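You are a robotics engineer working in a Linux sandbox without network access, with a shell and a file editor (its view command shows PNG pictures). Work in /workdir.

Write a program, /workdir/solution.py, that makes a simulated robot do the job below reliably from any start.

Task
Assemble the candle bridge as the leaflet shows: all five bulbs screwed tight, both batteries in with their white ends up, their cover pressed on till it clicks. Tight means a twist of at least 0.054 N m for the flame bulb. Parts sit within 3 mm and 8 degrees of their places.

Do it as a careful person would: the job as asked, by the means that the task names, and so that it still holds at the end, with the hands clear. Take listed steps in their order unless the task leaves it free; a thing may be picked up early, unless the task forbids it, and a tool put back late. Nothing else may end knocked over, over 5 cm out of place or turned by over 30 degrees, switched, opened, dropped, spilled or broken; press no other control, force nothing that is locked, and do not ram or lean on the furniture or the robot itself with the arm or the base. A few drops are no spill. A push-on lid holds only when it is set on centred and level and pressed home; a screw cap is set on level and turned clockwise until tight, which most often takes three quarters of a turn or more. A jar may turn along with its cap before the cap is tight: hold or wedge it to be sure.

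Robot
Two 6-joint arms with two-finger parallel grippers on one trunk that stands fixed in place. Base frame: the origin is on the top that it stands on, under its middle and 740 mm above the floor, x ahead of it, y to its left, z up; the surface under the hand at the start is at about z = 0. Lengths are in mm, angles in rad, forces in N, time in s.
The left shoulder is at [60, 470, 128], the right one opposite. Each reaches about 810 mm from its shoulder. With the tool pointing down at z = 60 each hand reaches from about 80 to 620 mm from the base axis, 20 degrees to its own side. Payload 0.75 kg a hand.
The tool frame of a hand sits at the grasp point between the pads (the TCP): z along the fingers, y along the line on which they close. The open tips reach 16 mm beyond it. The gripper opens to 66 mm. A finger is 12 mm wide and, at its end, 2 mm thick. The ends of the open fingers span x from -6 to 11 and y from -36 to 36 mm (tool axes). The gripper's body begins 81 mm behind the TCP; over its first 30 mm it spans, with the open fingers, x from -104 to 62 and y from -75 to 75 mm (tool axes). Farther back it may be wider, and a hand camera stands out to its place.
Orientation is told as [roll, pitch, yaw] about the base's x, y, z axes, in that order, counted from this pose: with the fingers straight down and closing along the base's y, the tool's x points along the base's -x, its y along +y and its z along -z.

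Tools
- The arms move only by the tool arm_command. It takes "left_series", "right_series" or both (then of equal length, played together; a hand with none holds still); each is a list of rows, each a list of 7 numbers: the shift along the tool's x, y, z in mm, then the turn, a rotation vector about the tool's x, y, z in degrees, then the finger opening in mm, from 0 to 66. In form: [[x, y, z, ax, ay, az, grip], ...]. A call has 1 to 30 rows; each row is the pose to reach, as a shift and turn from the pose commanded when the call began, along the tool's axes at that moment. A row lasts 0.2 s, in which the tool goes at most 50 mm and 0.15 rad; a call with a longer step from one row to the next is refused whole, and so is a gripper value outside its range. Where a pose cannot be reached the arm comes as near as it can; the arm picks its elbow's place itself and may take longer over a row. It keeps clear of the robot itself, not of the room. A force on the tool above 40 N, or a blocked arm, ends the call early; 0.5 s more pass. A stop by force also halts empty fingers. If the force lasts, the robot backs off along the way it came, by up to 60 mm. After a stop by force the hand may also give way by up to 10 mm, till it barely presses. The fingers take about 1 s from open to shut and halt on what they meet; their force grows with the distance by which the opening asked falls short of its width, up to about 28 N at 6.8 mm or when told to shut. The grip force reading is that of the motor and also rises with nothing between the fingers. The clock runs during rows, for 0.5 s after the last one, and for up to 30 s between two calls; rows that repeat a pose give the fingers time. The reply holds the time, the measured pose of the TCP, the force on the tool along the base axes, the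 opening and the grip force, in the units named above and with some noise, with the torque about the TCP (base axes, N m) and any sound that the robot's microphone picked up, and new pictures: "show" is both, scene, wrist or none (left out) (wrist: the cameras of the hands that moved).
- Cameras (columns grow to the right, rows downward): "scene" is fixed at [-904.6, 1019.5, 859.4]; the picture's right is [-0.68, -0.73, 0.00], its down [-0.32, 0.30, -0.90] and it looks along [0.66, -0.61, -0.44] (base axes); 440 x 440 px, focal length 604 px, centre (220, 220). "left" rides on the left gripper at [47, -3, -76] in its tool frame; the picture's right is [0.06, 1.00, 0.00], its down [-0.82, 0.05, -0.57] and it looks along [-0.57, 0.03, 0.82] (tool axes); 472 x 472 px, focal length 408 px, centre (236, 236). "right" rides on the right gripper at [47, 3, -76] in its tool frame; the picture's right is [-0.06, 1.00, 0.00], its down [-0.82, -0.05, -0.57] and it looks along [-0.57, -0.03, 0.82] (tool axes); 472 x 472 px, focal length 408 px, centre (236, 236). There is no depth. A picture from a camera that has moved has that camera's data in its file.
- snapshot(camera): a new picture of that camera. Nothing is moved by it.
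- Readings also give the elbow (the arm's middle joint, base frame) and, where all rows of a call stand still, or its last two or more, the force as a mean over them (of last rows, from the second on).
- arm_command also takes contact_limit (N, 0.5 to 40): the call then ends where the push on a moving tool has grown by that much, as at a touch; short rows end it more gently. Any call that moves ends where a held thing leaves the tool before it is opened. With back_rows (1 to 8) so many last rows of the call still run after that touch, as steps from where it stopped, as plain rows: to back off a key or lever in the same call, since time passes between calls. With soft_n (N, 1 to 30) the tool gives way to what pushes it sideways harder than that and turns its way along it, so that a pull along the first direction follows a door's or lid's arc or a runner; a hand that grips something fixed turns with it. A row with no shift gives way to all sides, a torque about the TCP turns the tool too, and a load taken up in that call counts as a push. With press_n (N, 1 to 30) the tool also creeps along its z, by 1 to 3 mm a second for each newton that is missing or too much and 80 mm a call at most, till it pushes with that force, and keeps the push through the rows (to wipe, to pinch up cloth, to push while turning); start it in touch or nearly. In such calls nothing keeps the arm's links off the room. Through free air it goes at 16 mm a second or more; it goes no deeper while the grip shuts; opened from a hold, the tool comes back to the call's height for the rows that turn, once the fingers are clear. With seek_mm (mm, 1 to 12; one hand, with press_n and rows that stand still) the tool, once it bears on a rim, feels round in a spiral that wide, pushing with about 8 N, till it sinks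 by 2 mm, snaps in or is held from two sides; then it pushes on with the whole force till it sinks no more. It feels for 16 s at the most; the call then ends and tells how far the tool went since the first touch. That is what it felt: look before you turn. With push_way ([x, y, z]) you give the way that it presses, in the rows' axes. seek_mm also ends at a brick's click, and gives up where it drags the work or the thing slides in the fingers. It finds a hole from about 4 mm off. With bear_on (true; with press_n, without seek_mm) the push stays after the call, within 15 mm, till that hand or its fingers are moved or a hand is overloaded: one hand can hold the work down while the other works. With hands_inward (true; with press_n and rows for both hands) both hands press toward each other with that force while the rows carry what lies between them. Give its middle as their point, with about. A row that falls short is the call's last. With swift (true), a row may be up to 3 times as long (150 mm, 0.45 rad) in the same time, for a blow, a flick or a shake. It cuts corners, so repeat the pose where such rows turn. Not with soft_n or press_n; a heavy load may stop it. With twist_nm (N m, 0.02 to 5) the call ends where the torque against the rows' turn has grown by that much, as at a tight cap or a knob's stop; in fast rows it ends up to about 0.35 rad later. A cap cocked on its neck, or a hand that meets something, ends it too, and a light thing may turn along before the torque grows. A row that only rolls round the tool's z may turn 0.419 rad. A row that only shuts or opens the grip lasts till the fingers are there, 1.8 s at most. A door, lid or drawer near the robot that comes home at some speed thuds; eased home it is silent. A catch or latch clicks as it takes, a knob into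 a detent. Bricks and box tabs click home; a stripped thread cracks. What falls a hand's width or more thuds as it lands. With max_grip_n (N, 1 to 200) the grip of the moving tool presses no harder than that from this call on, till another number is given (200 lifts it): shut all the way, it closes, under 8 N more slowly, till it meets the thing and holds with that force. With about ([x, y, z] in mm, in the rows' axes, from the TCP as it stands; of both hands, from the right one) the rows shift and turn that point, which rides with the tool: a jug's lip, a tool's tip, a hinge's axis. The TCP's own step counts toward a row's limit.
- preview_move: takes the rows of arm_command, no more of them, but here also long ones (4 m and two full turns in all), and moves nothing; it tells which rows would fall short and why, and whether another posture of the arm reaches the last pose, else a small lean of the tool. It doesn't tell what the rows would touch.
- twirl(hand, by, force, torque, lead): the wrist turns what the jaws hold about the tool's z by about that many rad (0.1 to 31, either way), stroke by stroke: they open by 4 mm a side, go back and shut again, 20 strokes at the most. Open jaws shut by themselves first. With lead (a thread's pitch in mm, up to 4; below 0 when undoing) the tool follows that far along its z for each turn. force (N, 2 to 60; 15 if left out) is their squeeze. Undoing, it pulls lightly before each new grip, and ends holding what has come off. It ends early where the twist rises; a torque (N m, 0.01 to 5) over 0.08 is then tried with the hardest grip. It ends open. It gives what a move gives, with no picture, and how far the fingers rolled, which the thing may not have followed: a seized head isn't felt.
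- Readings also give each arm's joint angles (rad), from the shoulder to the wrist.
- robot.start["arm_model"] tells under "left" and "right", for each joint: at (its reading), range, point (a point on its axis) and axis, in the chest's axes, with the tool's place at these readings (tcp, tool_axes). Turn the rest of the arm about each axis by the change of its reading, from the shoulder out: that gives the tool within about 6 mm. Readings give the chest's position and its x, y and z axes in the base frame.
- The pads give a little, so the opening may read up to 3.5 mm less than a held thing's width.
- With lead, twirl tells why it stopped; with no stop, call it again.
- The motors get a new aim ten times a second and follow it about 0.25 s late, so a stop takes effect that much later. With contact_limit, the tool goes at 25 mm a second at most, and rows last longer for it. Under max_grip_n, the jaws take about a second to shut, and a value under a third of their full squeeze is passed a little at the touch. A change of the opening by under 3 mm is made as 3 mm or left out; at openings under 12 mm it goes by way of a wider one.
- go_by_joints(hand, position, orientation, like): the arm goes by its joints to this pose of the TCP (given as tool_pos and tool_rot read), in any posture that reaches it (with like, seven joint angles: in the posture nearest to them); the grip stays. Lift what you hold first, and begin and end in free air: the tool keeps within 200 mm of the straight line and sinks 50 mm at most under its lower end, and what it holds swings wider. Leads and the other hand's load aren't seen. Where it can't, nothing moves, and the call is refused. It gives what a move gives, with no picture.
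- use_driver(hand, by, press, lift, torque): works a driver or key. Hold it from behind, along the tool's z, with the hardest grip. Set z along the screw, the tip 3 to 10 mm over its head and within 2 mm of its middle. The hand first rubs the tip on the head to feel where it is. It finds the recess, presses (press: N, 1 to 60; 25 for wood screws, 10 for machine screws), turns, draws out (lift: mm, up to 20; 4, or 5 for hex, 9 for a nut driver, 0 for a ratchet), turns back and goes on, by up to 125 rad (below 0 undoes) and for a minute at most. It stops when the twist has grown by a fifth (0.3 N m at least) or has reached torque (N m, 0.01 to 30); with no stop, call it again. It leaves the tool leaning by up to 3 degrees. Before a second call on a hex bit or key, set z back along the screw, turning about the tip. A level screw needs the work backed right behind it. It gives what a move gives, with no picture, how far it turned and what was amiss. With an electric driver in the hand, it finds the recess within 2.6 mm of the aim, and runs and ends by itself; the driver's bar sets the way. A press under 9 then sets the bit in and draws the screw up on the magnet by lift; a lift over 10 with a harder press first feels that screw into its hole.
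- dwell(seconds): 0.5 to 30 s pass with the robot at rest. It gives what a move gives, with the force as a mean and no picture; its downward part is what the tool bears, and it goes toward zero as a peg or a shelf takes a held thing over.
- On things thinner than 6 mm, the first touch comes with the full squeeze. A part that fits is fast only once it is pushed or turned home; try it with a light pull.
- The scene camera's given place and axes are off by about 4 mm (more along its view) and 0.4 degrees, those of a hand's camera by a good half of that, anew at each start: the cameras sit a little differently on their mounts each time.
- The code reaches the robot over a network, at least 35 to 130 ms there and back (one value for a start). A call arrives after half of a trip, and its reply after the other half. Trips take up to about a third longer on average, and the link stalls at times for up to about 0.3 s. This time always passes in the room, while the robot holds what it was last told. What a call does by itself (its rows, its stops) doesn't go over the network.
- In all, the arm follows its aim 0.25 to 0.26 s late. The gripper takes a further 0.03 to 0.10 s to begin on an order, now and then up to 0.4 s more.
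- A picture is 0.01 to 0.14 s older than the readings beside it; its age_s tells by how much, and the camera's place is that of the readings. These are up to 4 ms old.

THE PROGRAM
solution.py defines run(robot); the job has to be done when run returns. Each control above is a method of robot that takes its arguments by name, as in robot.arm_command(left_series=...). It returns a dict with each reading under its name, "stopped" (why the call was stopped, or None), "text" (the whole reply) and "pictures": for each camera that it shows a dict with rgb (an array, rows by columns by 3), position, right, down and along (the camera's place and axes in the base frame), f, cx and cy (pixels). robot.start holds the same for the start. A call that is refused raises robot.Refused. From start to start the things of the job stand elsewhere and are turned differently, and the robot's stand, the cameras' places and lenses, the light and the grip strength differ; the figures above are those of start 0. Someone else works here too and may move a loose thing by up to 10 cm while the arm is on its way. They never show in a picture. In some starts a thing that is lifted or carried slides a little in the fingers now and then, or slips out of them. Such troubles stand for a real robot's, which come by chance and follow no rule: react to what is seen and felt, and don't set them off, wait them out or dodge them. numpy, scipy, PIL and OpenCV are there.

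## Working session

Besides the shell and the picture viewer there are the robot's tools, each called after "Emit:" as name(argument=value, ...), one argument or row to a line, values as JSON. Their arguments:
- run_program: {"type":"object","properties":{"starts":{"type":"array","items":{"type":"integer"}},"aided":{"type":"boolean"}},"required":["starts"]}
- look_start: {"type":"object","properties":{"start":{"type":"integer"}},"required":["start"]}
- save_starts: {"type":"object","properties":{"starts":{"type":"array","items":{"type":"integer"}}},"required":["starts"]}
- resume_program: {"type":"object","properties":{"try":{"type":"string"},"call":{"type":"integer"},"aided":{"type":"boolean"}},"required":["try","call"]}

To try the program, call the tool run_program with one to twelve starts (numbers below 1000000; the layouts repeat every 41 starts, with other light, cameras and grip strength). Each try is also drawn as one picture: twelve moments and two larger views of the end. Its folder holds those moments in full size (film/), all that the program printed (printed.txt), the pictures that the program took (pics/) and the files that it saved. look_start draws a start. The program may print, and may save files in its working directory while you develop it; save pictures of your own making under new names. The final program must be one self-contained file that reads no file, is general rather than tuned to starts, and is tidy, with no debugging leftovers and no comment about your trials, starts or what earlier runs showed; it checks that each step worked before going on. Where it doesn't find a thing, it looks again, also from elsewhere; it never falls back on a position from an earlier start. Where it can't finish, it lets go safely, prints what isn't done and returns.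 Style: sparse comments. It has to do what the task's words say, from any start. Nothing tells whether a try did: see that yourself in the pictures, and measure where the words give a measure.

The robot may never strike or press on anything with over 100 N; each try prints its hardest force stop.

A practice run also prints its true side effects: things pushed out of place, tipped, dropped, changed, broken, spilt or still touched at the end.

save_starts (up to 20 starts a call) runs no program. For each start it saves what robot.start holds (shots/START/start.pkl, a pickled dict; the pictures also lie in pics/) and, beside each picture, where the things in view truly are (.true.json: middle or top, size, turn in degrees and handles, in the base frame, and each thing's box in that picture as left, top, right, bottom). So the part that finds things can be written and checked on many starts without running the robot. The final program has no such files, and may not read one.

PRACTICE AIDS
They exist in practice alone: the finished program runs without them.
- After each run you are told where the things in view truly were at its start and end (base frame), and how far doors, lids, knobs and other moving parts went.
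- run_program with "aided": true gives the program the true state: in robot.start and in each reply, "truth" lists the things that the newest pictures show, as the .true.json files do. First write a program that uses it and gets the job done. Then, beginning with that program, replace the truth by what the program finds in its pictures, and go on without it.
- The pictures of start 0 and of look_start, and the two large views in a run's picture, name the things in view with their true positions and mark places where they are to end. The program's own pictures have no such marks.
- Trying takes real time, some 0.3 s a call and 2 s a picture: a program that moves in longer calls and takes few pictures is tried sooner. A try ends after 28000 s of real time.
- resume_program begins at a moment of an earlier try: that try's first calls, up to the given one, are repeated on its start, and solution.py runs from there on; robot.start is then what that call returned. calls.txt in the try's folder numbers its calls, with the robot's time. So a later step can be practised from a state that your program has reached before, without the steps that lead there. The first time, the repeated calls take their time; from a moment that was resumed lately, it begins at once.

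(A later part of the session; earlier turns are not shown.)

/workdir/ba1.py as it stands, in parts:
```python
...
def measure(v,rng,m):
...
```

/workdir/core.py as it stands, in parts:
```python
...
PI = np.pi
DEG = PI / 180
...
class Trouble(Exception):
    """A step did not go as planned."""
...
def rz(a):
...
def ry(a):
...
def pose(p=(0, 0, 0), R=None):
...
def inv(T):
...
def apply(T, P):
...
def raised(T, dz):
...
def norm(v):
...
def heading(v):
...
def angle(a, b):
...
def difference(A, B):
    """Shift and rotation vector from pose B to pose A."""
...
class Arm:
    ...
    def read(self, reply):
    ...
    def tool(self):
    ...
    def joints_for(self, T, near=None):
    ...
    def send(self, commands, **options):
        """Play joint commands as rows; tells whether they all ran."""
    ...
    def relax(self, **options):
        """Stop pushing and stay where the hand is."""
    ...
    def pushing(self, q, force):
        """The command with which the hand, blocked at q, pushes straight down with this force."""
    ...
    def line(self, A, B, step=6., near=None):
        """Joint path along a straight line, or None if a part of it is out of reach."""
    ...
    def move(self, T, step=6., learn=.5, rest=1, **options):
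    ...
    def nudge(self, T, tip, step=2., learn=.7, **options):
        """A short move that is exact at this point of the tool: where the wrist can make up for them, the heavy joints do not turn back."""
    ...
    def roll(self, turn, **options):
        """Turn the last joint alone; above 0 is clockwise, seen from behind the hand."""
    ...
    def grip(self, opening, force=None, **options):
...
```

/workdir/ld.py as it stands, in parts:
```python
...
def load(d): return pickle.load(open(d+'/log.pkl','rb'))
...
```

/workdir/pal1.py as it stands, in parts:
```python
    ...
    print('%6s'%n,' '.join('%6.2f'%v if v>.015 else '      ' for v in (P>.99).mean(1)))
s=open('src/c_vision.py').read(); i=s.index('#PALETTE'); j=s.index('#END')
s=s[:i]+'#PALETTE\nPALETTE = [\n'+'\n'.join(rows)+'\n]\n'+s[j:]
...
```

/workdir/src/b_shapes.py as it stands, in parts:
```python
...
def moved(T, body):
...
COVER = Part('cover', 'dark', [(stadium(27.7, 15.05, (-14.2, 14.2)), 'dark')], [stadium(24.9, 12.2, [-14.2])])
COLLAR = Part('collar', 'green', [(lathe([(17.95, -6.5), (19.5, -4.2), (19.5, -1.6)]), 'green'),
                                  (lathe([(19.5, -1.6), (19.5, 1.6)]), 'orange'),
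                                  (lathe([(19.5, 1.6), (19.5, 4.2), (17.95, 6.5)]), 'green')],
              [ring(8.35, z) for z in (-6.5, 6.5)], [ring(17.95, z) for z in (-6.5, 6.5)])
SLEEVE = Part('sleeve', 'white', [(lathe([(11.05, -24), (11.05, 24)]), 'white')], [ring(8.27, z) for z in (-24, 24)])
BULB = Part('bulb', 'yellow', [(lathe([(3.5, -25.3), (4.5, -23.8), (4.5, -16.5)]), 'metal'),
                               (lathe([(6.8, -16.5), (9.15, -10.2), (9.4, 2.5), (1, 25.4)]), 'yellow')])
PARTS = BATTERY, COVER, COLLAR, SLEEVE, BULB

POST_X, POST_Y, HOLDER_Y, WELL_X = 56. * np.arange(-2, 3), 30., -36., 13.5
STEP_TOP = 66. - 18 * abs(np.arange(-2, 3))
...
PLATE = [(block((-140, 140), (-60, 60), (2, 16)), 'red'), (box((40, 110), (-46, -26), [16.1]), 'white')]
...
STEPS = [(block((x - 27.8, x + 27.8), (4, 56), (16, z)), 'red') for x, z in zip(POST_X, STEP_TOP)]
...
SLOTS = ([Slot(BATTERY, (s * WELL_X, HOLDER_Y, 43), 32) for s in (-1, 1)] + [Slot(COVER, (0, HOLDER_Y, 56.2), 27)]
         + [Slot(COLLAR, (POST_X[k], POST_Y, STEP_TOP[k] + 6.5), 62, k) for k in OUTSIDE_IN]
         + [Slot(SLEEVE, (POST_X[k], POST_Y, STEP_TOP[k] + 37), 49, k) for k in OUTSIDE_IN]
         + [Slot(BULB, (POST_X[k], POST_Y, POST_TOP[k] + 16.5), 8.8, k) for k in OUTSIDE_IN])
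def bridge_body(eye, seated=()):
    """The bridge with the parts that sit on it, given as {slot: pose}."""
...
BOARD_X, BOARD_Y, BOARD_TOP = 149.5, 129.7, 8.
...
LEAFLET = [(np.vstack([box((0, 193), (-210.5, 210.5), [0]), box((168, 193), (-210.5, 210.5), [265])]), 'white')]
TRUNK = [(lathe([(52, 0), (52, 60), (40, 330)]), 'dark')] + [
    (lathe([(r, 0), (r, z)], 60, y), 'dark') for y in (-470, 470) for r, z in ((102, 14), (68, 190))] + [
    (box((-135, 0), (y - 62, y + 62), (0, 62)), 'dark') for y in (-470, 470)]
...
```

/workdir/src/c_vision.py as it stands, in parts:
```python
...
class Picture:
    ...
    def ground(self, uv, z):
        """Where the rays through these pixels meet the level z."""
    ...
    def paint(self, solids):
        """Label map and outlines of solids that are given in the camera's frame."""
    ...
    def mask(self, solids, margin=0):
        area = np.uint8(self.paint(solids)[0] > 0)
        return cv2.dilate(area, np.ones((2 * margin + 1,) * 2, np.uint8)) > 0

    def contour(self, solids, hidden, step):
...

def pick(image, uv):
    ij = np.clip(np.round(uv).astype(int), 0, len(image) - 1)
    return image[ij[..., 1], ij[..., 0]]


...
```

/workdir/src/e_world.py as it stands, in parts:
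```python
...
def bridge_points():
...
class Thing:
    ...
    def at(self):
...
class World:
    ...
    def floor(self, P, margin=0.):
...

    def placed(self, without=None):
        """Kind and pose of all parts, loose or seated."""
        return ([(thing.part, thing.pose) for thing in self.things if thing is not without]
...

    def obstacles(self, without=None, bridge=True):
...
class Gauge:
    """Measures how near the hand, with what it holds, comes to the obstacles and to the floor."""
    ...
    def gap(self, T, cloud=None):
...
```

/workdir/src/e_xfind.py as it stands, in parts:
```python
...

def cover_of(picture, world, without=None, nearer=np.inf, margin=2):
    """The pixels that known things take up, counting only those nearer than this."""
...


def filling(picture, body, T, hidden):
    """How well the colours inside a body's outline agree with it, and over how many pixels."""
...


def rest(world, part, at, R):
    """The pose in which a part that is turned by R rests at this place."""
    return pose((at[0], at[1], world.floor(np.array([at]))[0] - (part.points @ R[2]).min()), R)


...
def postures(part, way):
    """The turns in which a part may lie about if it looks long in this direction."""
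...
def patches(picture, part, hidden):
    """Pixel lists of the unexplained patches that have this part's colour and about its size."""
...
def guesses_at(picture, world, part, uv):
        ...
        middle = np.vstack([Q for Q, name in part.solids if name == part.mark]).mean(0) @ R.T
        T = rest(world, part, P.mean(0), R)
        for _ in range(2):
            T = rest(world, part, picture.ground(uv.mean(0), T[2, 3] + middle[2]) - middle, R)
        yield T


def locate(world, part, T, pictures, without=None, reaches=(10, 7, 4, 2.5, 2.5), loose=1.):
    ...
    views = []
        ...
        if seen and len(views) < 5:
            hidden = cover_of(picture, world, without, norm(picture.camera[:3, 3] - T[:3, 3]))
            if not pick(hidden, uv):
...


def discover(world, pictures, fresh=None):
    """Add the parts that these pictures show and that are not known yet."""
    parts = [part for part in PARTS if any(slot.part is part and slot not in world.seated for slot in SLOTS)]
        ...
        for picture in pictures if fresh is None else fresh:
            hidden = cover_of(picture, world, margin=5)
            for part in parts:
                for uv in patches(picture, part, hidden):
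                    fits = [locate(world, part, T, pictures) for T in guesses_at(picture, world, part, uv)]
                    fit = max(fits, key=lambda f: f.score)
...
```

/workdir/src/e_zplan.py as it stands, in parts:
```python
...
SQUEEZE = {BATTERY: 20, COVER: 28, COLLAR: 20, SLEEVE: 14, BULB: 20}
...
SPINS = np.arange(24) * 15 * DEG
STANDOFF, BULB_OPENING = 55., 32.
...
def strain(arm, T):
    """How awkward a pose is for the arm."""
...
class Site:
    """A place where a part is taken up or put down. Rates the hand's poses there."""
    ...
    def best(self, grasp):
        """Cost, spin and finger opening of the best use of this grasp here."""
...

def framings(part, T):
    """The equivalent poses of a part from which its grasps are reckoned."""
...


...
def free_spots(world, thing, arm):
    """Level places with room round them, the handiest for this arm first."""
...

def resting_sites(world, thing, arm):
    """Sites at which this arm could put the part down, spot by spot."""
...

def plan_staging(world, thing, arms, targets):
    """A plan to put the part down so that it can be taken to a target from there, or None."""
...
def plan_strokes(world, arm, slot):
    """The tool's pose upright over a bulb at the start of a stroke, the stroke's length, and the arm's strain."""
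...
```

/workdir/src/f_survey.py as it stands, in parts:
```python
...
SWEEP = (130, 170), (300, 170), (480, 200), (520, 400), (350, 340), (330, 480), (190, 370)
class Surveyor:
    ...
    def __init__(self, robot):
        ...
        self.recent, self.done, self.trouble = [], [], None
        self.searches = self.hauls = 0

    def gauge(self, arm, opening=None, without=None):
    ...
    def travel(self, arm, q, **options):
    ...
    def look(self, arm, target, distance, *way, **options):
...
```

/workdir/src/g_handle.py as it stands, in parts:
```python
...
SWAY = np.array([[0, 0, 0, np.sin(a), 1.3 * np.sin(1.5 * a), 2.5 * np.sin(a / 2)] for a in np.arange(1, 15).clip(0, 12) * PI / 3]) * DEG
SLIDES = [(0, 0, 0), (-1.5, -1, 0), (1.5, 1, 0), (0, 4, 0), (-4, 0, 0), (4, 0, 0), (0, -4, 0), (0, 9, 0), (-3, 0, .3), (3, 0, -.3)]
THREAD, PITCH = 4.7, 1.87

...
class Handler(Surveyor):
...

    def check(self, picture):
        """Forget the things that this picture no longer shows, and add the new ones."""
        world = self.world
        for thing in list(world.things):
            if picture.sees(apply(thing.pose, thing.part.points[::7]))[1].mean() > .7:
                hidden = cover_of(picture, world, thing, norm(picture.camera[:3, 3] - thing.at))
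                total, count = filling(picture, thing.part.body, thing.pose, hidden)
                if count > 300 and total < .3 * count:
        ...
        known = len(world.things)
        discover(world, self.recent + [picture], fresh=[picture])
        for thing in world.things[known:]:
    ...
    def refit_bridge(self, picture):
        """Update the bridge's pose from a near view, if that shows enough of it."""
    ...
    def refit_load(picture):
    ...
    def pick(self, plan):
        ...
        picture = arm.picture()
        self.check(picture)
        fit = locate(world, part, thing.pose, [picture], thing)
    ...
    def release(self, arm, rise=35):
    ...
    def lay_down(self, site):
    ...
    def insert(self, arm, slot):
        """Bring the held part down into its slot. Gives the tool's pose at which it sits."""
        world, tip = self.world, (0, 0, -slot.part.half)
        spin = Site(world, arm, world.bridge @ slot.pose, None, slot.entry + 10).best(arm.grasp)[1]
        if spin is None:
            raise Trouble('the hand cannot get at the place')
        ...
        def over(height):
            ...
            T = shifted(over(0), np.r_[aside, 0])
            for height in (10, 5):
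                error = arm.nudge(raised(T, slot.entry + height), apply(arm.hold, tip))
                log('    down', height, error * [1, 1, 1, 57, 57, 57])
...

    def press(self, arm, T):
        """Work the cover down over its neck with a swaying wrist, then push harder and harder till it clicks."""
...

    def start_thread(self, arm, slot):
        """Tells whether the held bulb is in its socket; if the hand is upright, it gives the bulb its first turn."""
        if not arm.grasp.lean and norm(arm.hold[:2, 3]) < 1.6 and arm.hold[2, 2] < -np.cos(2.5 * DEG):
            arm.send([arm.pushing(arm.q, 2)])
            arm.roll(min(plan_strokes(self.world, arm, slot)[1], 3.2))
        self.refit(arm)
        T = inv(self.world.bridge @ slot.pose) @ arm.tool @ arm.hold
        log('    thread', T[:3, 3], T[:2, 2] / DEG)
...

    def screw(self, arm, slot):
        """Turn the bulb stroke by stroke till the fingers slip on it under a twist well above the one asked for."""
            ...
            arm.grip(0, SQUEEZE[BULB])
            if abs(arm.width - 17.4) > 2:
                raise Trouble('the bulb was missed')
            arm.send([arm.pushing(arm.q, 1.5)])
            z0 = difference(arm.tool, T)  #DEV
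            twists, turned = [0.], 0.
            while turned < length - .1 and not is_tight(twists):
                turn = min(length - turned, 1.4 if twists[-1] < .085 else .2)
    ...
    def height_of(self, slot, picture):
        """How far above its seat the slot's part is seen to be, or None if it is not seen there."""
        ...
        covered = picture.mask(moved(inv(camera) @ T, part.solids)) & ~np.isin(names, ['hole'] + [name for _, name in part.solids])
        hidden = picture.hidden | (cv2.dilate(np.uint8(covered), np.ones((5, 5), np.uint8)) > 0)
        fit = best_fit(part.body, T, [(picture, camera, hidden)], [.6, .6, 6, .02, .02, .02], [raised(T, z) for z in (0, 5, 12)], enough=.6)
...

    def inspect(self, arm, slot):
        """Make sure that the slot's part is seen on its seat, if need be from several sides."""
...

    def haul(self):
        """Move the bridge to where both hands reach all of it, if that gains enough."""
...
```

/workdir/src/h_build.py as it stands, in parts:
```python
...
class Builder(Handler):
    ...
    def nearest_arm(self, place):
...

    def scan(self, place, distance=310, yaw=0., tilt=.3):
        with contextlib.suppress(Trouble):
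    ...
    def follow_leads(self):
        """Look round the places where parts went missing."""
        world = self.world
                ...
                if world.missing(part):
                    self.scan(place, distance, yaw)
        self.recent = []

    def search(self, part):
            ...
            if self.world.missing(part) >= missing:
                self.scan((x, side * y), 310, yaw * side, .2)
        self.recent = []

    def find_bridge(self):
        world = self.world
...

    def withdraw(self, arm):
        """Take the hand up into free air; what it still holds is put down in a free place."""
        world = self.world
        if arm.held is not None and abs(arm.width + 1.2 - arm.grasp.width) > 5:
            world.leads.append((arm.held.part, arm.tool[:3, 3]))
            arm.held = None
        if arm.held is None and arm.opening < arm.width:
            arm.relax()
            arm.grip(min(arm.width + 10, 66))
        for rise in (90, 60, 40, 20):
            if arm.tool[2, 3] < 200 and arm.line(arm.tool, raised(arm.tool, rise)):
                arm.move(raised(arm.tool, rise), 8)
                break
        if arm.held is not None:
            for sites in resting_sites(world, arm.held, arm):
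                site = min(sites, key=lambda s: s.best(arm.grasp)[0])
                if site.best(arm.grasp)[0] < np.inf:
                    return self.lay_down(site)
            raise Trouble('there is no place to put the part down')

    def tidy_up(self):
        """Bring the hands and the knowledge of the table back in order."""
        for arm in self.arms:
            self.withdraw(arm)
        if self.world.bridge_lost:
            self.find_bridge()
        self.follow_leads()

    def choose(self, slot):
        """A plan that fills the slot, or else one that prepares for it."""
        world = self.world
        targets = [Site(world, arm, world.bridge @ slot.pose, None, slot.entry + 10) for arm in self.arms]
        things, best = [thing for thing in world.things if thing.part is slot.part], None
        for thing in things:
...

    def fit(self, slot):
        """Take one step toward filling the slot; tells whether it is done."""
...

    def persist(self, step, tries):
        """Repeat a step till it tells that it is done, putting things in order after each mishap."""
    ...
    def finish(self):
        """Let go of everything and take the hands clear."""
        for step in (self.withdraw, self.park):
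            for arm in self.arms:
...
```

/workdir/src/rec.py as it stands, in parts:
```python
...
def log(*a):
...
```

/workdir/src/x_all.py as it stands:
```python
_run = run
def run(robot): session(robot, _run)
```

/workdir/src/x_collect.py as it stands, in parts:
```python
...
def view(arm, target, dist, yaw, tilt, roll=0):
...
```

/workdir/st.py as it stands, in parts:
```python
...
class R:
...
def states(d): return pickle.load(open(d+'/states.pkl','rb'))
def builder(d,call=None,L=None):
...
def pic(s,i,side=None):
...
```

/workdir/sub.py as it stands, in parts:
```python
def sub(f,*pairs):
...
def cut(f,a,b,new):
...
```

View /workdir/v.png

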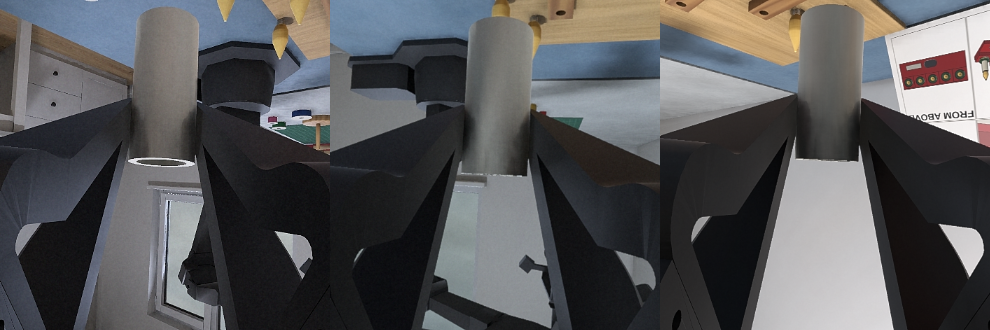

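```bash
cd /workdir && cp -r src src_bak_027 && cat sub.py && python3 - <<'E'
from sub import *
# ---- insertion
sub('src/g_handle.py',
"""        world, tip = self.world, (0, 0, -slot.part.half)
        spin = Site(world, arm, world.bridge @ slot.pose, None, slot.entry + 10).best(arm.grasp)[1]
""","""        world = self.world
        spin = Seat(world, arm, slot).best(arm.grasp)[1]
""",
'"""Bring the held part down into its slot. Gives','"""Bring the held part into the mouth of its slot. Gives')
cut('src/g_handle.py',"            for height in (10, 5):\n","    def press(self",
'''            if self.enter(arm, slot, T):
                return T
            log('    STALLED')
            arm.move(raised(arm.tool, 28), 5, 0)
        raise Trouble('the %s does not go in' % slot.part.name)

    def enter(self, arm, slot, T):
        """Ease the held part into its slot; tells whether it went in, rather than stop short or give way in the fingers."""
        hold, needed = arm.hold, 1.5 if slot.part is BULB else 6
        tip = apply(hold, (0, 0, -slot.part.half))
        for height in (10, 5):
            error = arm.nudge(raised(T, slot.entry + height), tip)  #DEV
            log('    down', height, error * [1, 1, 1, 57, 57, 57])
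            #FINAL arm.nudge(raised(T, slot.entry + height), tip)
        for depth, doubt in ((4.5, 1.5), (8, 0), (12, 0)):
            error = arm.nudge(raised(T, slot.entry - depth), tip, learn=0)
            log('    down', -depth, error * [1, 1, 1, 57, 57, 57], arm.force)
            if error[2] > 5.5 or depth - error[2] > needed + doubt:
                break
        if depth - error[2] < needed:
            return False
        self.refit_load(arm.picture())
        if angle(arm.hold[:3, 2], hold[:3, 2]) > 8 * DEG or norm(arm.hold[:3, 3] - hold[:3, 3]) > 5:
            return False
        arm.hold = hold
        return True

    @staticmethod
    def lower(arm, slot, T):
        """Follow the part down to its seat in steps that limit the push; where it binds, sway the wrist."""
        height = arm.tool[2, 3] - T[2, 3]
        for _ in range(12):
            arm.move(raised(T, max(height - 11, -3)), 4, 0)
            height, last = arm.tool[2, 3] - T[2, 3], height
            log('    lower', difference(arm.tool, T) * [1, 1, 1, 57, 57, 57], arm.force)
            if height < 2.5 or (last - height < 2 and height < 6):
                return
            if last - height < 2:
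                log('NOTE binds')
                arm.send(arm.pushing(arm.q, 5) + SWAY / 2)
        raise Trouble('the %s is stuck' % slot.part.name)

''')
cut('src/g_handle.py',"    def start_thread(self","    def screw(self",
'''    def start_thread(self, arm, slot):
        """Give the bulb its first turn, if it is held in line with the wrist."""
        if not arm.grasp.lean and norm(arm.hold[:2, 3]) < 1.6 and arm.hold[2, 2] < -np.cos(2.5 * DEG):
            arm.send([arm.pushing(arm.q, 2)])
            arm.roll(min(plan_strokes(self.world, arm, slot)[1], 3.2))

''')
sub('src/g_handle.py',
"""            if abs(arm.width - 17.4) > 2:
                raise Trouble('the bulb was missed')
""","""            if abs(arm.width - 17.4) > 2:
                arm.grip(BULB_OPENING)
                arm.move(raised(arm.tool, 38), 6, show='wrist')
                self.inspect(arm, slot)
                raise Trouble('the bulb was missed')
""")
cut('src/g_handle.py',"    def inspect(self","    def haul(self",
'''    def measure(self, arm, slot):
        """The lowest height at which the slot's part is seen, if need be from several sides, or None."""
        heights = []
        for yaw in (None, 0, 1.3, -1.3):
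            picture = arm.picture() if yaw is None else self.look(arm, apply(self.world.bridge, slot.pose[:3, 3]), 170, yaw, -.1)
            self.refit_bridge(picture)
            height = self.height_of(slot, picture)
            if height is not None:
                heights.append(height)
                if height < SEATED:
                    break
            log('NOTE not seen seated', height)
        return min(heights, default=None)

    def inspect(self, arm, slot):
        """Make sure that the slot's part is there. Gives its height above its seat."""
        height = self.measure(arm, slot)
        if height is None:
            del self.world.seated[slot]
            self.world.leads.append((slot.part, apply(self.world.bridge, slot.pose[:3, 3])))
            raise Trouble('the %s is not in its place' % slot.part.name)
        return height

    def reseat(self, arm, slot, height):
        """Take hold again of a part that was left too high, and work it down."""
        world = self.world
        hand = Gauge(world, world.obstacles(slot), arm.width)
        T = min((world.bridge @ slot.pose @ arm.grasp.at(spin) for spin in arm.grasp.spins),
                key=lambda T: strain(arm, raised(T, slot.entry)) + 9 / max(hand.gap(T), .01))
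        self.travel(arm, arm.joints_for(raised(T, height + 35)))
        arm.move(raised(T, height), 4)
        arm.grip(0, SQUEEZE[slot.part])
        self.lower(arm, slot, T)
        self.release(arm)

''')
sub('src/g_handle.py',"THREAD, PITCH = 4.7, 1.87","THREAD, PITCH, SEATED = 4.7, 1.87, 2.8",
"""                hidden = cover_of(picture, world, thing, norm(picture.camera[:3, 3] - thing.at))
""","""                hidden = cover_of(picture, world, thing, thing.at)
""")
# ---- seats
sub('src/e_zplan.py',"def framings(part, T):",
'''class Seat(Site):
    """A slot of the bridge; there the hand's camera should also have the bridge in view."""

    def __init__(self, world, arm, slot):
        super().__init__(world, arm, world.bridge @ slot.pose, None, slot.entry + 10)
        self.marks = apply(world.bridge, bridge_points()[::40])

    def rate(self, T, opening, limit, least=1.2):
        X = apply(inv(raised(T, self.rise) @ self.arm.mount), self.marks)
        blindness = 5 * max(1 - (abs(X[:, :2]).max(1) < .55 * X[:, 2]).mean() / .1, 0)
        return blindness + super().rate(T, opening, limit - blindness, least)


def framings(part, T):''')
cut('src/e_zplan.py',"def resting_sites(","def plan_staging(",
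'''def resting_sites(world, thing, arm, aslant=False):
    """Sites at which this arm could put the part down, spot by spot. Set down aslant, it is left to tip over."""
    part = thing.part
    for spot in free_spots(world, thing, arm):
        radial = heading(spot - arm.chain.shoulder)
        turns = [R for way in np.arange(4) * PI / 4 for R in postures(part, radial + way)
                 if R[2, 2] > -.5 and (R[2, 2] < .5 or (part is not BULB and not (part.round and way)))]
        turns = [rz(radial + way) @ ry(50 * DEG) for way in SPINS[::3]] if aslant else [R for R in turns if part is not COLLAR or R[2, 2] > .5]
        yield [Site(world, arm, rest(world, part, spot, R), thing, 25) for R in turns]


''')
# ---- world
sub('src/e_world.py',"    def placed(self, without=None):",
'''    def support(self, at):
        """The height of the table, board or bridge at this place."""
        local = apply(inv(self.bridge), at)[:2]
        tops = [P[:, 2].max() for P, _ in PLATE[:1] + STEPS if (abs(local - P[:, :2].mean(0)) < np.ptp(P[:, :2], axis=0) / 2).all()]
        return max(tops, default=self.floor(np.array([at]))[0])

    def placed(self, without=None):''')
cut('src/e_xfind.py',"def cover_of(","def filling(",
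'''def may_hide(P, eye, point):
    """Whether a solid may stand between the eye and a point."""
    near = np.clip(point, P.min(0), P.max(0))
    return (eye - near) @ (point - near) <= 0


def cover_of(picture, world, without=None, point=None, margin=2, open_to=None):
    """The pixels that known things take up, but for those of one colour; given a point, only things that may hide it count."""
    camera = picture.camera
    bodies = [(pose(), TRUNK), (world.leaflet, LEAFLET), (world.bridge, bridge_body(apply(inv(world.bridge), camera[:3, 3])))]
    solids = []
    for T, body in bodies + [(T, part.solids) for part, T in world.placed(without)]:
        if point is not None:
            ends = apply(inv(T), [camera[:3, 3], point])
            body = [(P, colour) for P, colour in body if may_hide(P, *ends)]
        solids += moved(inv(camera) @ T, body)
    taken = np.array([False] + [colour != open_to for _, colour in solids])[picture.paint(solids)[0]]
    return picture.hidden | grown(taken, margin)


''')
sub('src/e_xfind.py',"world.floor(np.array([at]))[0] - (part.points","world.support(at) - (part.points",
"""        T = rest(world, part, P.mean(0), R)
        for _ in range(2):
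            T = rest(world, part, picture.ground(uv.mean(0), T[2, 3] + middle[2]) - middle, R)
        yield T
""","""        lift = middle[2] - (part.points @ R[2]).min()
        places = {z: picture.ground(uv.mean(0), z + lift) - middle for z in (*STEP_TOP[2:], PLATE_TOP, BOARD_TOP, 0)}
        yield rest(world, part, places[min(places, key=lambda z: abs(world.support(places[z]) - z))], R)
""",
"cover_of(picture, world, without, norm(picture.camera[:3, 3] - T[:3, 3]))","cover_of(picture, world, without, T[:3, 3])",
"def discover(world, pictures, fresh=None):\n    \"\"\"Add the parts that these pictures show and that are not known yet.\"\"\"",
"def discover(world, pictures, fresh=None, on_bridge=None):\n    \"\"\"Add the parts that these pictures show and that are not known yet. One kind may be sought on the bridge, too.\"\"\"",
"""            hidden = cover_of(picture, world, margin=5)
            for part in parts:
                for uv in patches(picture, part, hidden):
""","""            hidden = cover_of(picture, world, margin=5)
            for part in parts:
                for uv in patches(picture, part, cover_of(picture, world, margin=5, open_to='red') if part is on_bridge else hidden):
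""")
sub('src/c_vision.py',"""        area = np.uint8(self.paint(solids)[0] > 0)
        return cv2.dilate(area, np.ones((2 * margin + 1,) * 2, np.uint8)) > 0
""","""        return grown(self.paint(solids)[0] > 0, margin)
""","def pick(image, uv):","""def grown(area, margin):
    return cv2.dilate(np.uint8(area), np.ones((2 * margin + 1,) * 2, np.uint8)) > 0


def pick(image, uv):""")
sub('src/g_handle.py',"picture.hidden | (cv2.dilate(np.uint8(covered), np.ones((5, 5), np.uint8)) > 0)","picture.hidden | grown(covered, 2)",
"    def check(self, picture):","    def check(self, picture, sought=None):",
"discover(world, self.recent + [picture], fresh=[picture])","discover(world, self.recent + [picture], [picture], sought)")
sub('src/b_shapes.py',"POST_X, POST_Y, HOLDER_Y, WELL_X = 56. * np.arange(-2, 3), 30., -36., 13.5","POST_X, POST_Y, HOLDER_Y, WELL_X, PLATE_TOP = 56. * np.arange(-2, 3), 30., -36., 13.5, 16.")
# ---- builder
cut('src/h_build.py',"    def scan(self","    def find_bridge(",
'''    def scan(self, part, place, distance=310, yaw=0., tilt=.3):
        with contextlib.suppress(Trouble):
            picture = self.look(self.nearest_arm(place), (place[0], place[1], 10), distance, yaw, tilt, margin=30)
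            self.check(picture, part)
            self.recent = self.recent[-3:] + [picture]

    def follow_leads(self):
        """Look round the places where parts went missing; one that was let go over its slot may have fallen into it."""
        world = self.world
        while world.leads:
            part, place = world.leads.pop()
            log('lead', part.name, place)
            self.recent = []
            for yaw, distance in ((0, 310), (1.2, 340), (-1.2, 340), (.4, 420)):
                if world.missing(part):
                    self.scan(part, place, distance, yaw)
            for slot in SLOTS:
                below = norm((apply(world.bridge, slot.pose[:3, 3]) - place)[:2]) < 22
                if below and slot.part is part and part is not COVER and slot not in world.seated and world.missing(part):
                    height = self.measure(self.nearest_arm(place), slot)
                    if height is not None and height < THREAD + 2:
                        world.seated[slot] = raised(slot.pose, height)
        self.recent = []

    def search(self, part):
        """Look over the whole table till one more part of this kind is known."""
        missing, yaw = self.world.missing(part), (.7, -.7, 0, 1.4, -1.4)[self.searches % 5]
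        self.searches += 1
        log('search', part.name, yaw)
        sides = (1, -1) if part in (COLLAR, SLEEVE) else (-1, 1)
        for side, (x, y) in itertools.product(sides, SWEEP + ((40, 260), (110, 40), (280, 30), (430, 40), (600, 300))):
            if self.world.missing(part) >= missing:
                self.scan(part, (x, side * y), 310, yaw * side, .2)
        self.recent = []

''')
cut('src/h_build.py',"    def withdraw(self","    def choose(self",
'''    def withdraw(self, arm):
        """Take the hand up into free air, letting go first of anything but a loose part."""
        if arm.held is not None and abs(arm.width + 1.2 - arm.grasp.width) > 5:
            self.world.leads.append((arm.held.part, arm.tool[:3, 3]))
            arm.held = None
        if arm.held is None and arm.opening == 0:
            arm.relax()
            arm.grip(min(arm.width + 10, 66))
        for rise in (90, 60, 40, 20):
            if arm.tool[2, 3] < 200 and arm.line(arm.tool, raised(arm.tool, rise)):
                arm.move(raised(arm.tool, rise), 8)
                break

    def put_away(self, arm):
        """Put what the hand holds down in a free place."""
        for aslant in (False, True) if arm.held is not None else ():
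            for sites in resting_sites(self.world, arm.held, arm, aslant):
                site = min(sites, key=lambda s: s.best(arm.grasp)[0])
                if site.best(arm.grasp)[0] < np.inf:
                    return self.lay_down(site)

    def tidy_up(self):
        """Bring the hands and the knowledge of the table back in order."""
        for arm in self.arms:
            self.withdraw(arm)
        if self.world.bridge_lost:
            self.find_bridge()
        else:
            for arm in self.arms:
                self.put_away(arm)
        self.follow_leads()

''')
sub('src/h_build.py',"[Site(world, arm, world.bridge @ slot.pose, None, slot.entry + 10) for arm in self.arms]","[Seat(world, arm, slot) for arm in self.arms]",
"for step in (self.withdraw, self.park):","for step in (self.withdraw, self.put_away, self.park):")
cut('src/h_build.py',"    def fit(self, slot):","    def persist(self",
'''    def place(self, arm, slot):
        """Put the held part in its slot and let go."""
        T = self.insert(arm, slot)
        if slot.part is COVER:
            self.press(arm, T)
        elif slot.part is not BULB:
            self.lower(arm, slot, T)
        self.world.seated[slot], arm.held = raised(slot.pose, (THREAD - .5) * (slot.part is BULB)), None
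        if slot.part is BULB:
            self.start_thread(arm, slot)
        self.release(arm, 35 * (slot.part is not BULB or arm.grasp.lean != 0))

    def fit(self, slot):
        """Take one step toward filling the slot; tells whether it is done."""
        if slot not in self.world.seated:
            if self.worker.held is None:
                plan, direct = self.choose(slot)
                self.worker = plan.target.arm
                self.pick(plan)
                if not direct:
                    self.lay_down(plan.target)
                    return False
            self.place(self.worker, slot)
        if slot.part is BULB:
            self.worker = self.screw(self.worker, slot)
        height = self.inspect(self.worker, slot)
        if height > SEATED and slot.part not in (COVER, BULB):
            self.reseat(self.worker, slot, height)
            self.inspect(self.worker, slot)
        return True

''')
sub('src/f_survey.py',"        self.searches = self.hauls = 0","        self.searches = self.hauls = 0\n        self.worker = self.arms[1]")
E
./build.sh x_all.py && grep -n "cover_of\|nearer" src/*.py | grep -v "def "
```

```text
def sub(f,*pairs):
    f='/workdir/src/'+f; s=open(f).read()
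    for a,b in zip(pairs[::2],pairs[1::2]):
        assert a in s,(f,a); s=s.replace(a,b)
    open(f,'w').write(s)
def cut(f,a,b,new):
    f='/workdir/src/'+f; s=open(f).read(); i=s.index(a); j=s.index(b,i+1) if b else len(s)
    open(f,'w').write(s[:i]+new+s[j:])
src/e_xfind.py:4:    """The pixels that known things take up, counting only those nearer than this."""
src/e_xfind.py:7:    if world.leaflet is not None and nearer == np.inf:
src/e_xfind.py:9:    if norm(world.bridge[:3, 3] - camera[:3, 3]) < nearer + 100:
src/e_xfind.py:12:        if norm(T[:3, 3] - camera[:3, 3]) < nearer:
src/e_xfind.py:77:            hidden = cover_of(picture, world, without, norm(picture.camera[:3, 3] - T[:3, 3]))
src/e_xfind.py:97:            hidden = cover_of(picture, world, margin=5)
src/g_handle.py:36:                hidden = cover_of(picture, world, thing, norm(picture.camera[:3, 3] - thing.at))Traceback (most recent call last):
  File "<stdin>", line 3, in <module>
  File "/workdir/sub.py", line 2, in sub
    f='/workdir/src/'+f; s=open(f).read()
                           ~~~~^^^
FileNotFoundError: [Errno 2] No such file or directory: '/workdir/src/src/g_handle.py'
```

```bash
cd /tmp/bash_jobs.$UID/ && for d in $(ls -t | head -3); do echo $d; ls -la $d; done
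```

```text
ea14e2128b60
total 20
drwx------ 2 agent agent 4096 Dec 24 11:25 .
drwx------ 4 agent agent 4096 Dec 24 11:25 ..
-rw-r--r-- 1 agent agent    6 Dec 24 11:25 pid
-rw-r--r-- 1 agent agent    0 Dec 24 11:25 stderr
-rw-r--r-- 1 agent agent   13 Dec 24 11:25 stdout
-rw-r--r-- 1 agent agent  313 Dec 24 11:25 waiter
881e0bb8c4b4
total 20
drwx------ 2 agent agent 4096 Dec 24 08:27 .
drwx------ 4 agent agent 4096 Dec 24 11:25 ..
-rw-r--r-- 1 agent agent    5 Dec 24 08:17 pid
-rw-r--r-- 1 agent agent    4 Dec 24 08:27 rc
-rw-r--r-- 1 agent agent    0 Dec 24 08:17 stderr
-rw-r--r-- 1 agent agent    0 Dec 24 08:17 stdout
-rw-r--r-- 1 agent agent  311 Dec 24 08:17 waiter
```

```bash
cd /workdir && sed -i "s#f='/workdir/src/'+f;#f='/workdir/src/'+f.replace('src/','');#" sub.py && cat > p1.py <<'E'
from sub import *
sub('g_handle.py',
"""        world, tip = self.world, (0, 0, -slot.part.half)
        spin = Site(world, arm, world.bridge @ slot.pose, None, slot.entry + 10).best(arm.grasp)[1]
""","""        world = self.world
        spin = Seat(world, arm, slot).best(arm.grasp)[1]
""",
'"""Bring the held part down into its slot. Gives','"""Bring the held part into the mouth of its slot. Gives')
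cut('g_handle.py',"            for height in (10, 5):\n","    def press(self",
'''            if self.enter(arm, slot, T):
                return T
            log('    STALLED')
            arm.move(raised(arm.tool, 28), 5, 0)
        raise Trouble('the %s does not go in' % slot.part.name)

    def enter(self, arm, slot, T):
        """Ease the held part into its slot; tells whether it went in, rather than stop short or give way in the fingers."""
        hold, needed = arm.hold, 1.5 if slot.part is BULB else 6
        tip = apply(hold, (0, 0, -slot.part.half))
        for height in (10, 5):
            arm.nudge(raised(T, slot.entry + height), tip)
            log('    down', height, difference(arm.tool @ pose(tip), raised(T, slot.entry + height) @ pose(tip)) * [1, 1, 1, 57, 57, 57])
        for depth, doubt in ((4.5, 1.5), (8, 0), (12, 0)):
            error = arm.nudge(raised(T, slot.entry - depth), tip, learn=0)
            log('    down', -depth, error * [1, 1, 1, 57, 57, 57], arm.force)
            if error[2] > 5.5 or depth - error[2] > needed + doubt:
                break
        if depth - error[2] < needed:
            return False
        self.refit_load(arm.picture())
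        if angle(arm.hold[:3, 2], hold[:3, 2]) > 8 * DEG or norm(arm.hold[:3, 3] - hold[:3, 3]) > 5:
            return False
        arm.hold = hold
        return True

    @staticmethod
    def lower(arm, slot, T):
        """Follow the part down to its seat in steps that limit the push; where it binds, sway the wrist."""
        height = arm.tool[2, 3] - T[2, 3]
        for _ in range(12):
            arm.move(raised(T, max(height - 11, -3)), 4, 0)
            height, last = arm.tool[2, 3] - T[2, 3], height
            log('    lower', difference(arm.tool, T) * [1, 1, 1, 57, 57, 57], arm.force)
            if height < 2.5 or (last - height < 2 and height < 6):
                return
            if last - height < 2:
                log('NOTE binds')
                arm.send(arm.pushing(arm.q, 5) + SWAY / 2)
        raise Trouble('the %s is stuck' % slot.part.name)

''')
cut('g_handle.py',"    def start_thread(self","    def screw(self",
'''    def start_thread(self, arm, slot):
        """Give the bulb its first turn, if it is held in line with the wrist."""
        if not arm.grasp.lean and norm(arm.hold[:2, 3]) < 1.6 and arm.hold[2, 2] < -np.cos(2.5 * DEG):
            arm.send([arm.pushing(arm.q, 2)])
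            arm.roll(min(plan_strokes(self.world, arm, slot)[1], 3.2))

''')
sub('g_handle.py',
"""            if abs(arm.width - 17.4) > 2:
                raise Trouble('the bulb was missed')
""","""            if abs(arm.width - 17.4) > 2:
                arm.grip(BULB_OPENING)
                arm.move(raised(arm.tool, 38), 6, show='wrist')
                self.inspect(arm, slot)
                raise Trouble('the bulb was missed')
""")
cut('g_handle.py',"    def inspect(self","    def haul(self",
'''    def measure(self, arm, slot):
        """The lowest height at which the slot's part is seen, if need be from several sides, or None."""
        heights = []
        for yaw in (None, 0, 1.3, -1.3):
            picture = arm.picture() if yaw is None else self.look(arm, apply(self.world.bridge, slot.pose[:3, 3]), 170, yaw, -.1)
            self.refit_bridge(picture)
            height = self.height_of(slot, picture)
            if height is not None:
                heights.append(height)
                if height < SEATED:
                    break
            log('NOTE not seen seated', height)
        return min(heights, default=None)

    def inspect(self, arm, slot):
        """Make sure that the slot's part is there. Gives its height above its seat."""
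        height = self.measure(arm, slot)
        if height is None:
            del self.world.seated[slot]
            self.world.leads.append((slot.part, apply(self.world.bridge, slot.pose[:3, 3])))
            raise Trouble('the %s is not in its place' % slot.part.name)
        return height

    def reseat(self, arm, slot, height):
        """Take hold again of a part that was left too high, and work it down."""
        seat = self.world.bridge @ slot.pose
        _, spin, opening = Site(self.world, arm, raised(seat, height), slot, 35).best(arm.grasp)
        if spin is not None:
            T, arm.opening = seat @ arm.grasp.at(spin), opening
            self.travel(arm, arm.joints_for(raised(T, height + 35)))
            arm.move(raised(T, height), 4)
            arm.grip(0, SQUEEZE[slot.part])
            self.lower(arm, slot, T)
            self.release(arm)

''')
sub('g_handle.py',"THREAD, PITCH = 4.7, 1.87","THREAD, PITCH, SEATED = 4.7, 1.87, 2.8",
"cover_of(picture, world, thing, norm(picture.camera[:3, 3] - thing.at))","cover_of(picture, world, thing, thing.at)")
sub('e_zplan.py',"def framings(part, T):",
'''class Seat(Site):
    """A slot of the bridge; there the hand's camera should also have the bridge in view."""

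    def __init__(self, world, arm, slot):
        super().__init__(world, arm, world.bridge @ slot.pose, None, slot.entry + 10)
        self.marks = apply(world.bridge, bridge_points()[::40])

    def rate(self, T, opening, limit, least=1.2):
        X = apply(inv(raised(T, self.rise) @ self.arm.mount), self.marks)
        blindness = 5 * max(1 - (abs(X[:, :2]).max(1) < .55 * X[:, 2]).mean() / .1, 0)
        return blindness + super().rate(T, opening, limit - blindness, least)


def framings(part, T):''')
cut('e_zplan.py',"def resting_sites(","def plan_staging(",
'''def resting_sites(world, thing, arm, aslant=False):
    """Sites at which this arm could put the part down, spot by spot. Set down aslant, it is left to tip over."""
    part = thing.part
    for spot in free_spots(world, thing, arm):
        radial = heading(spot - arm.chain.shoulder)
        turns = [R for way in np.arange(4) * PI / 4 for R in postures(part, radial + way)
                 if R[2, 2] > -.5 and (R[2, 2] < .5 or (part is not BULB and not (part.round and way)))]
        turns = [rz(radial + way) @ ry(50 * DEG) for way in SPINS[::3]] if aslant else [R for R in turns if part is not COLLAR or R[2, 2] > .5]
        yield [Site(world, arm, rest(world, part, spot, R), thing, 25) for R in turns]


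''')
sub('e_world.py',"    def placed(self, without=None):",
'''    def support(self, at):
        """The height of the table, board or bridge at this place."""
        local = apply(inv(self.bridge), at)[:2]
        tops = [P[:, 2].max() for P, _ in PLATE[:1] + STEPS if (abs(local - P[:, :2].mean(0)) < np.ptp(P[:, :2], axis=0) / 2).all()]
        return max(tops, default=self.floor(np.array([at]))[0])

    def placed(self, without=None):''')
cut('e_xfind.py',"def cover_of(","def filling(",
'''def may_hide(P, eye, point):
    """Whether a solid may stand between the eye and a point."""
    near = np.clip(point, P.min(0), P.max(0))
    return (eye - near) @ (point - near) <= 0


def cover_of(picture, world, without=None, point=None, margin=2, open_to=None):
    """The pixels that known things take up, but for those of one colour; given a point, only things that may hide it count."""
    camera = picture.camera
    bodies = [(pose(), TRUNK), (world.leaflet, LEAFLET), (world.bridge, bridge_body(apply(inv(world.bridge), camera[:3, 3])))]
    solids = []
    for T, body in bodies + [(T, part.solids) for part, T in world.placed(without)]:
        if point is not None:
            ends = apply(inv(T), [camera[:3, 3], point])
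            body = [(P, colour) for P, colour in body if may_hide(P, *ends)]
        solids += moved(inv(camera) @ T, body)
    taken = np.array([False] + [colour != open_to for _, colour in solids])[picture.paint(solids)[0]]
    return picture.hidden | grown(taken, margin)


''')
sub('e_xfind.py',"world.floor(np.array([at]))[0] - (part.points","world.support(at) - (part.points",
"""        T = rest(world, part, P.mean(0), R)
        for _ in range(2):
            T = rest(world, part, picture.ground(uv.mean(0), T[2, 3] + middle[2]) - middle, R)
        yield T
""","""        lift = middle[2] - (part.points @ R[2]).min()
        places = {z: picture.ground(uv.mean(0), z + lift) - middle for z in (*STEP_TOP[2:], PLATE_TOP, BOARD_TOP, 0)}
        yield rest(world, part, places[min(places, key=lambda z: abs(world.support(places[z]) - z))], R)
""",
"cover_of(picture, world, without, norm(picture.camera[:3, 3] - T[:3, 3]))","cover_of(picture, world, without, T[:3, 3])",
"def discover(world, pictures, fresh=None):\n    \"\"\"Add the parts that these pictures show and that are not known yet.\"\"\"",
"def discover(world, pictures, fresh=None, on_bridge=None):\n    \"\"\"Add the parts that these pictures show and that are not known yet. One kind may be sought on the bridge, too.\"\"\"",
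"""                for uv in patches(picture, part, hidden):
""","""                for uv in patches(picture, part, cover_of(picture, world, margin=5, open_to='red') if part is on_bridge else hidden):
""")
sub('c_vision.py',"""        area = np.uint8(self.paint(solids)[0] > 0)
        return cv2.dilate(area, np.ones((2 * margin + 1,) * 2, np.uint8)) > 0
""","""        return grown(self.paint(solids)[0] > 0, margin)
""","def pick(image, uv):","""def grown(area, margin):
    return cv2.dilate(np.uint8(area), np.ones((2 * margin + 1,) * 2, np.uint8)) > 0


def pick(image, uv):""")
sub('g_handle.py',"picture.hidden | (cv2.dilate(np.uint8(covered), np.ones((5, 5), np.uint8)) > 0)","picture.hidden | grown(covered, 2)",
"    def check(self, picture):","    def check(self, picture, sought=None):",
"discover(world, self.recent + [picture], fresh=[picture])","discover(world, self.recent + [picture], [picture], sought)")
sub('b_shapes.py',"POST_X, POST_Y, HOLDER_Y, WELL_X = 56. * np.arange(-2, 3), 30., -36., 13.5","POST_X, POST_Y, HOLDER_Y, WELL_X, PLATE_TOP = 56. * np.arange(-2, 3), 30., -36., 13.5, 16.")
sub('h_build.py',"def scan(self, place, distance","def scan(self, part, place, distance","self.check(picture)","self.check(picture, part)",
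"self.scan((x, side","self.scan(part, (x, side",
'"""Look round the places where parts went missing."""','"""Look round the places where parts went missing; one that was lost over its slot may have fallen into it."""',
"""                    self.scan(place, distance, yaw)
""","""                    self.scan(part, place, distance, yaw)
            for slot in SLOTS:
                below = norm((apply(world.bridge, slot.pose[:3, 3]) - place)[:2]) < 22
                if below and slot.part is part and part is not COVER and slot not in world.seated and world.missing(part):
                    height = self.measure(self.nearest_arm(place), slot)
                    if height is not None and height < THREAD + 2:
                        world.seated[slot] = raised(slot.pose, height)
""")
cut('h_build.py',"    def withdraw(self","    def choose(self",
'''    def withdraw(self, arm):
        """Take the hand up into free air, letting go first of anything but a loose part."""
        if arm.held is not None and abs(arm.width + 1.2 - arm.grasp.width) > 5:
            self.world.leads.append((arm.held.part, arm.tool[:3, 3]))
            arm.held = None
        if arm.held is None and arm.opening == 0:
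            arm.relax()
            arm.grip(min(arm.width + 10, 66))
        for rise in (90, 60, 40, 20):
            if arm.tool[2, 3] < 200 and arm.line(arm.tool, raised(arm.tool, rise)):
                arm.move(raised(arm.tool, rise), 8)
                break

    def put_away(self, arm):
        """Put what the hand holds down in a free place."""
        for aslant in (False, True) if arm.held is not None else ():
            for sites in resting_sites(self.world, arm.held, arm, aslant):
                site = min(sites, key=lambda s: s.best(arm.grasp)[0])
                if site.best(arm.grasp)[0] < np.inf:
                    return self.lay_down(site)

    def tidy_up(self):
        """Bring the hands and the knowledge of the table back in order."""
        for arm in self.arms:
            self.withdraw(arm)
        if self.world.bridge_lost:
            self.find_bridge()
        else:
            for arm in self.arms:
                self.put_away(arm)
        self.follow_leads()

''')
sub('h_build.py',"[Site(world, arm, world.bridge @ slot.pose, None, slot.entry + 10) for arm in self.arms]","[Seat(world, arm, slot) for arm in self.arms]",
"for step in (self.withdraw, self.park):","for step in (self.withdraw, self.put_away, self.park):")
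cut('h_build.py',"    def fit(self, slot):","    def persist(self",
'''    def place(self, arm, slot):
        """Put the held part in its slot and let go."""
        T = self.insert(arm, slot)
        if slot.part is COVER:
            self.press(arm, T)
        elif slot.part is not BULB:
            self.lower(arm, slot, T)
        self.world.seated[slot], arm.held = raised(slot.pose, (THREAD - .5) * (slot.part is BULB)), None
        if slot.part is BULB:
            self.start_thread(arm, slot)
        self.release(arm, 35 * (slot.part is not BULB or arm.grasp.lean != 0))

    def fit(self, slot):
        """Take one step toward filling the slot; tells whether it is done."""
        if slot not in self.world.seated:
            if self.worker.held is None:
                plan, direct = self.choose(slot)
                self.worker = plan.target.arm
                self.pick(plan)
                if not direct:
                    self.lay_down(plan.target)
                    return False
            self.place(self.worker, slot)
        if slot.part is BULB:
            self.worker = self.screw(self.worker, slot)
        height = self.inspect(self.worker, slot)
        if height > SEATED and slot.part not in (COVER, BULB):
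            self.reseat(self.worker, slot, height)
            self.inspect(self.worker, slot)
        return True

''')
sub('f_survey.py',"        self.searches = self.hauls = 0","        self.searches = self.hauls = 0\n        self.worker = self.arms[1]")
E
python3 p1.py && ./build.sh x_all.py && cat > tsurv.py <<'E'
"""Offline discovery check on the survey pictures of runs."""
from st import *
import sys
KN={'battery':'battery','cover':'battery cover','collar':'candle collar','sleeve':'candle sleeve','bulb':'flame bulb'}
for d in sys.argv[1:]:
    L=load(d); S=states(d); s=builder(d,L=L); n=min(S); w=s.world; old=len(w.things); w.things=[]
    P=[pic(s,i) for i in range(1,n+1) if L[i][2].get('pictures')]; t=time.time(); discover(w,P)
    tr={}
    for i in range(n+1):
        for x in L[i][2].get('truth',[]): tr[x['name'],tuple(x['centre'])]=x
    out=[]
    for th in w.things:
        e=min(norm(np.array(c)-th.at) for (k,c) in tr if k==KN[th.part.name])
        if e>4 or th.score<.6: out.append('%s e%.0f s%.2f'%(th.part.name,e,th.score))
    print(d[5:],old,len(w.things),[p.name for p in PARTS if w.missing(p)],out,'%.0fs'%(time.time()-t),flush=True)
E
(python3 tsurv.py runs/027_start{3,10,11,12} & python3 tsurv.py runs/027_start{13,14,15,16}; wait)
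```

```text
027_start13 18 18 [] ['battery e4 s0.72', 'battery e4 s0.64', 'bulb e4 s0.67', 'sleeve e5 s0.64', 'sleeve e7 s0.81', 'collar e5 s0.62', 'collar e5 s0.58', 'cover e4 s0.61', 'collar e7 s0.56'] 17sTraceback (most recent call last):
  File "/workdir/tsurv.py", line 13, in <module>
    e=min(norm(np.array(c)-th.at) for (k,c) in tr if k==KN[th.part.name])
ValueError: min() iterable argument is empty
Traceback (most recent call last):
  File "/workdir/tsurv.py", line 13, in <module>
    e=min(norm(np.array(c)-th.at) for (k,c) in tr if k==KN[th.part.name])
ValueError: min() iterable argument is empty
```

```bash
cd /workdir && python3 - <<'E'
s=open('tsurv.py').read()
s=s.replace("""        e=min(norm(np.array(c)-th.at) for (k,c) in tr if k==KN[th.part.name])
        if e>4 or th.score<.6""","""        e=min([norm(np.array(c)-th.at) for (k,c) in tr if k==KN[th.part.name]],default=-1)
        if e>8 or e<0 or th.score<.55""")
open('tsurv.py','w').write(s)
E
(python3 tsurv.py runs/027_start{3,10,11,12} & python3 tsurv.py runs/027_start{13,14,15,16}; wait); grep -c . runs/027_start3/dbg.txt; grep thing runs/027_start13/dbg.txt | awk '{printf "%s %s; ", $2, $NF}'
```

```text
027_start3 18 18 [] ['cover e-1 s0.64', 'bulb e50 s0.73', 'collar e5 s0.51'] 9s
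027_start13 18 18 [] [] 20s
027_start10 18 18 [] ['bulb e9 s0.74', 'bulb e8 s0.81', 'bulb e8 s0.82', 'battery e9 s0.80', 'bulb e224 s0.81', 'battery e9 s0.83', 'cover e-1 s0.77', 'bulb e164 s0.79'] 11s
027_start14 18 18 [] ['bulb e108 s0.80', 'cover e-1 s0.57'] 22s
027_start11 18 18 [] ['cover e-1 s0.68'] 13s
027_start15 19 19 [] ['bulb e109 s0.73', 'bulb e319 s0.75', 'cover e-1 s0.61', 'sleeve e909 s0.46'] 20s
027_start12 17 17 ['cover'] ['bulb e242 s0.76', 'bulb e159 s0.73'] 24s
027_start16 18 18 [] ['cover e1 s0.47'] 33s
376
sleeve 0.67; bulb 0.67; bulb 0.73; bulb 0.69; bulb 0.72; sleeve 0.68; collar 0.62; battery 0.73; battery 0.71; collar 0.75; collar 0.68; sleeve 0.74; sleeve 0.64; sleeve 0.85; collar 0.67; bulb 0.61; cover 0.62; collar 0.59; right -2.8]; stopped move; 
```

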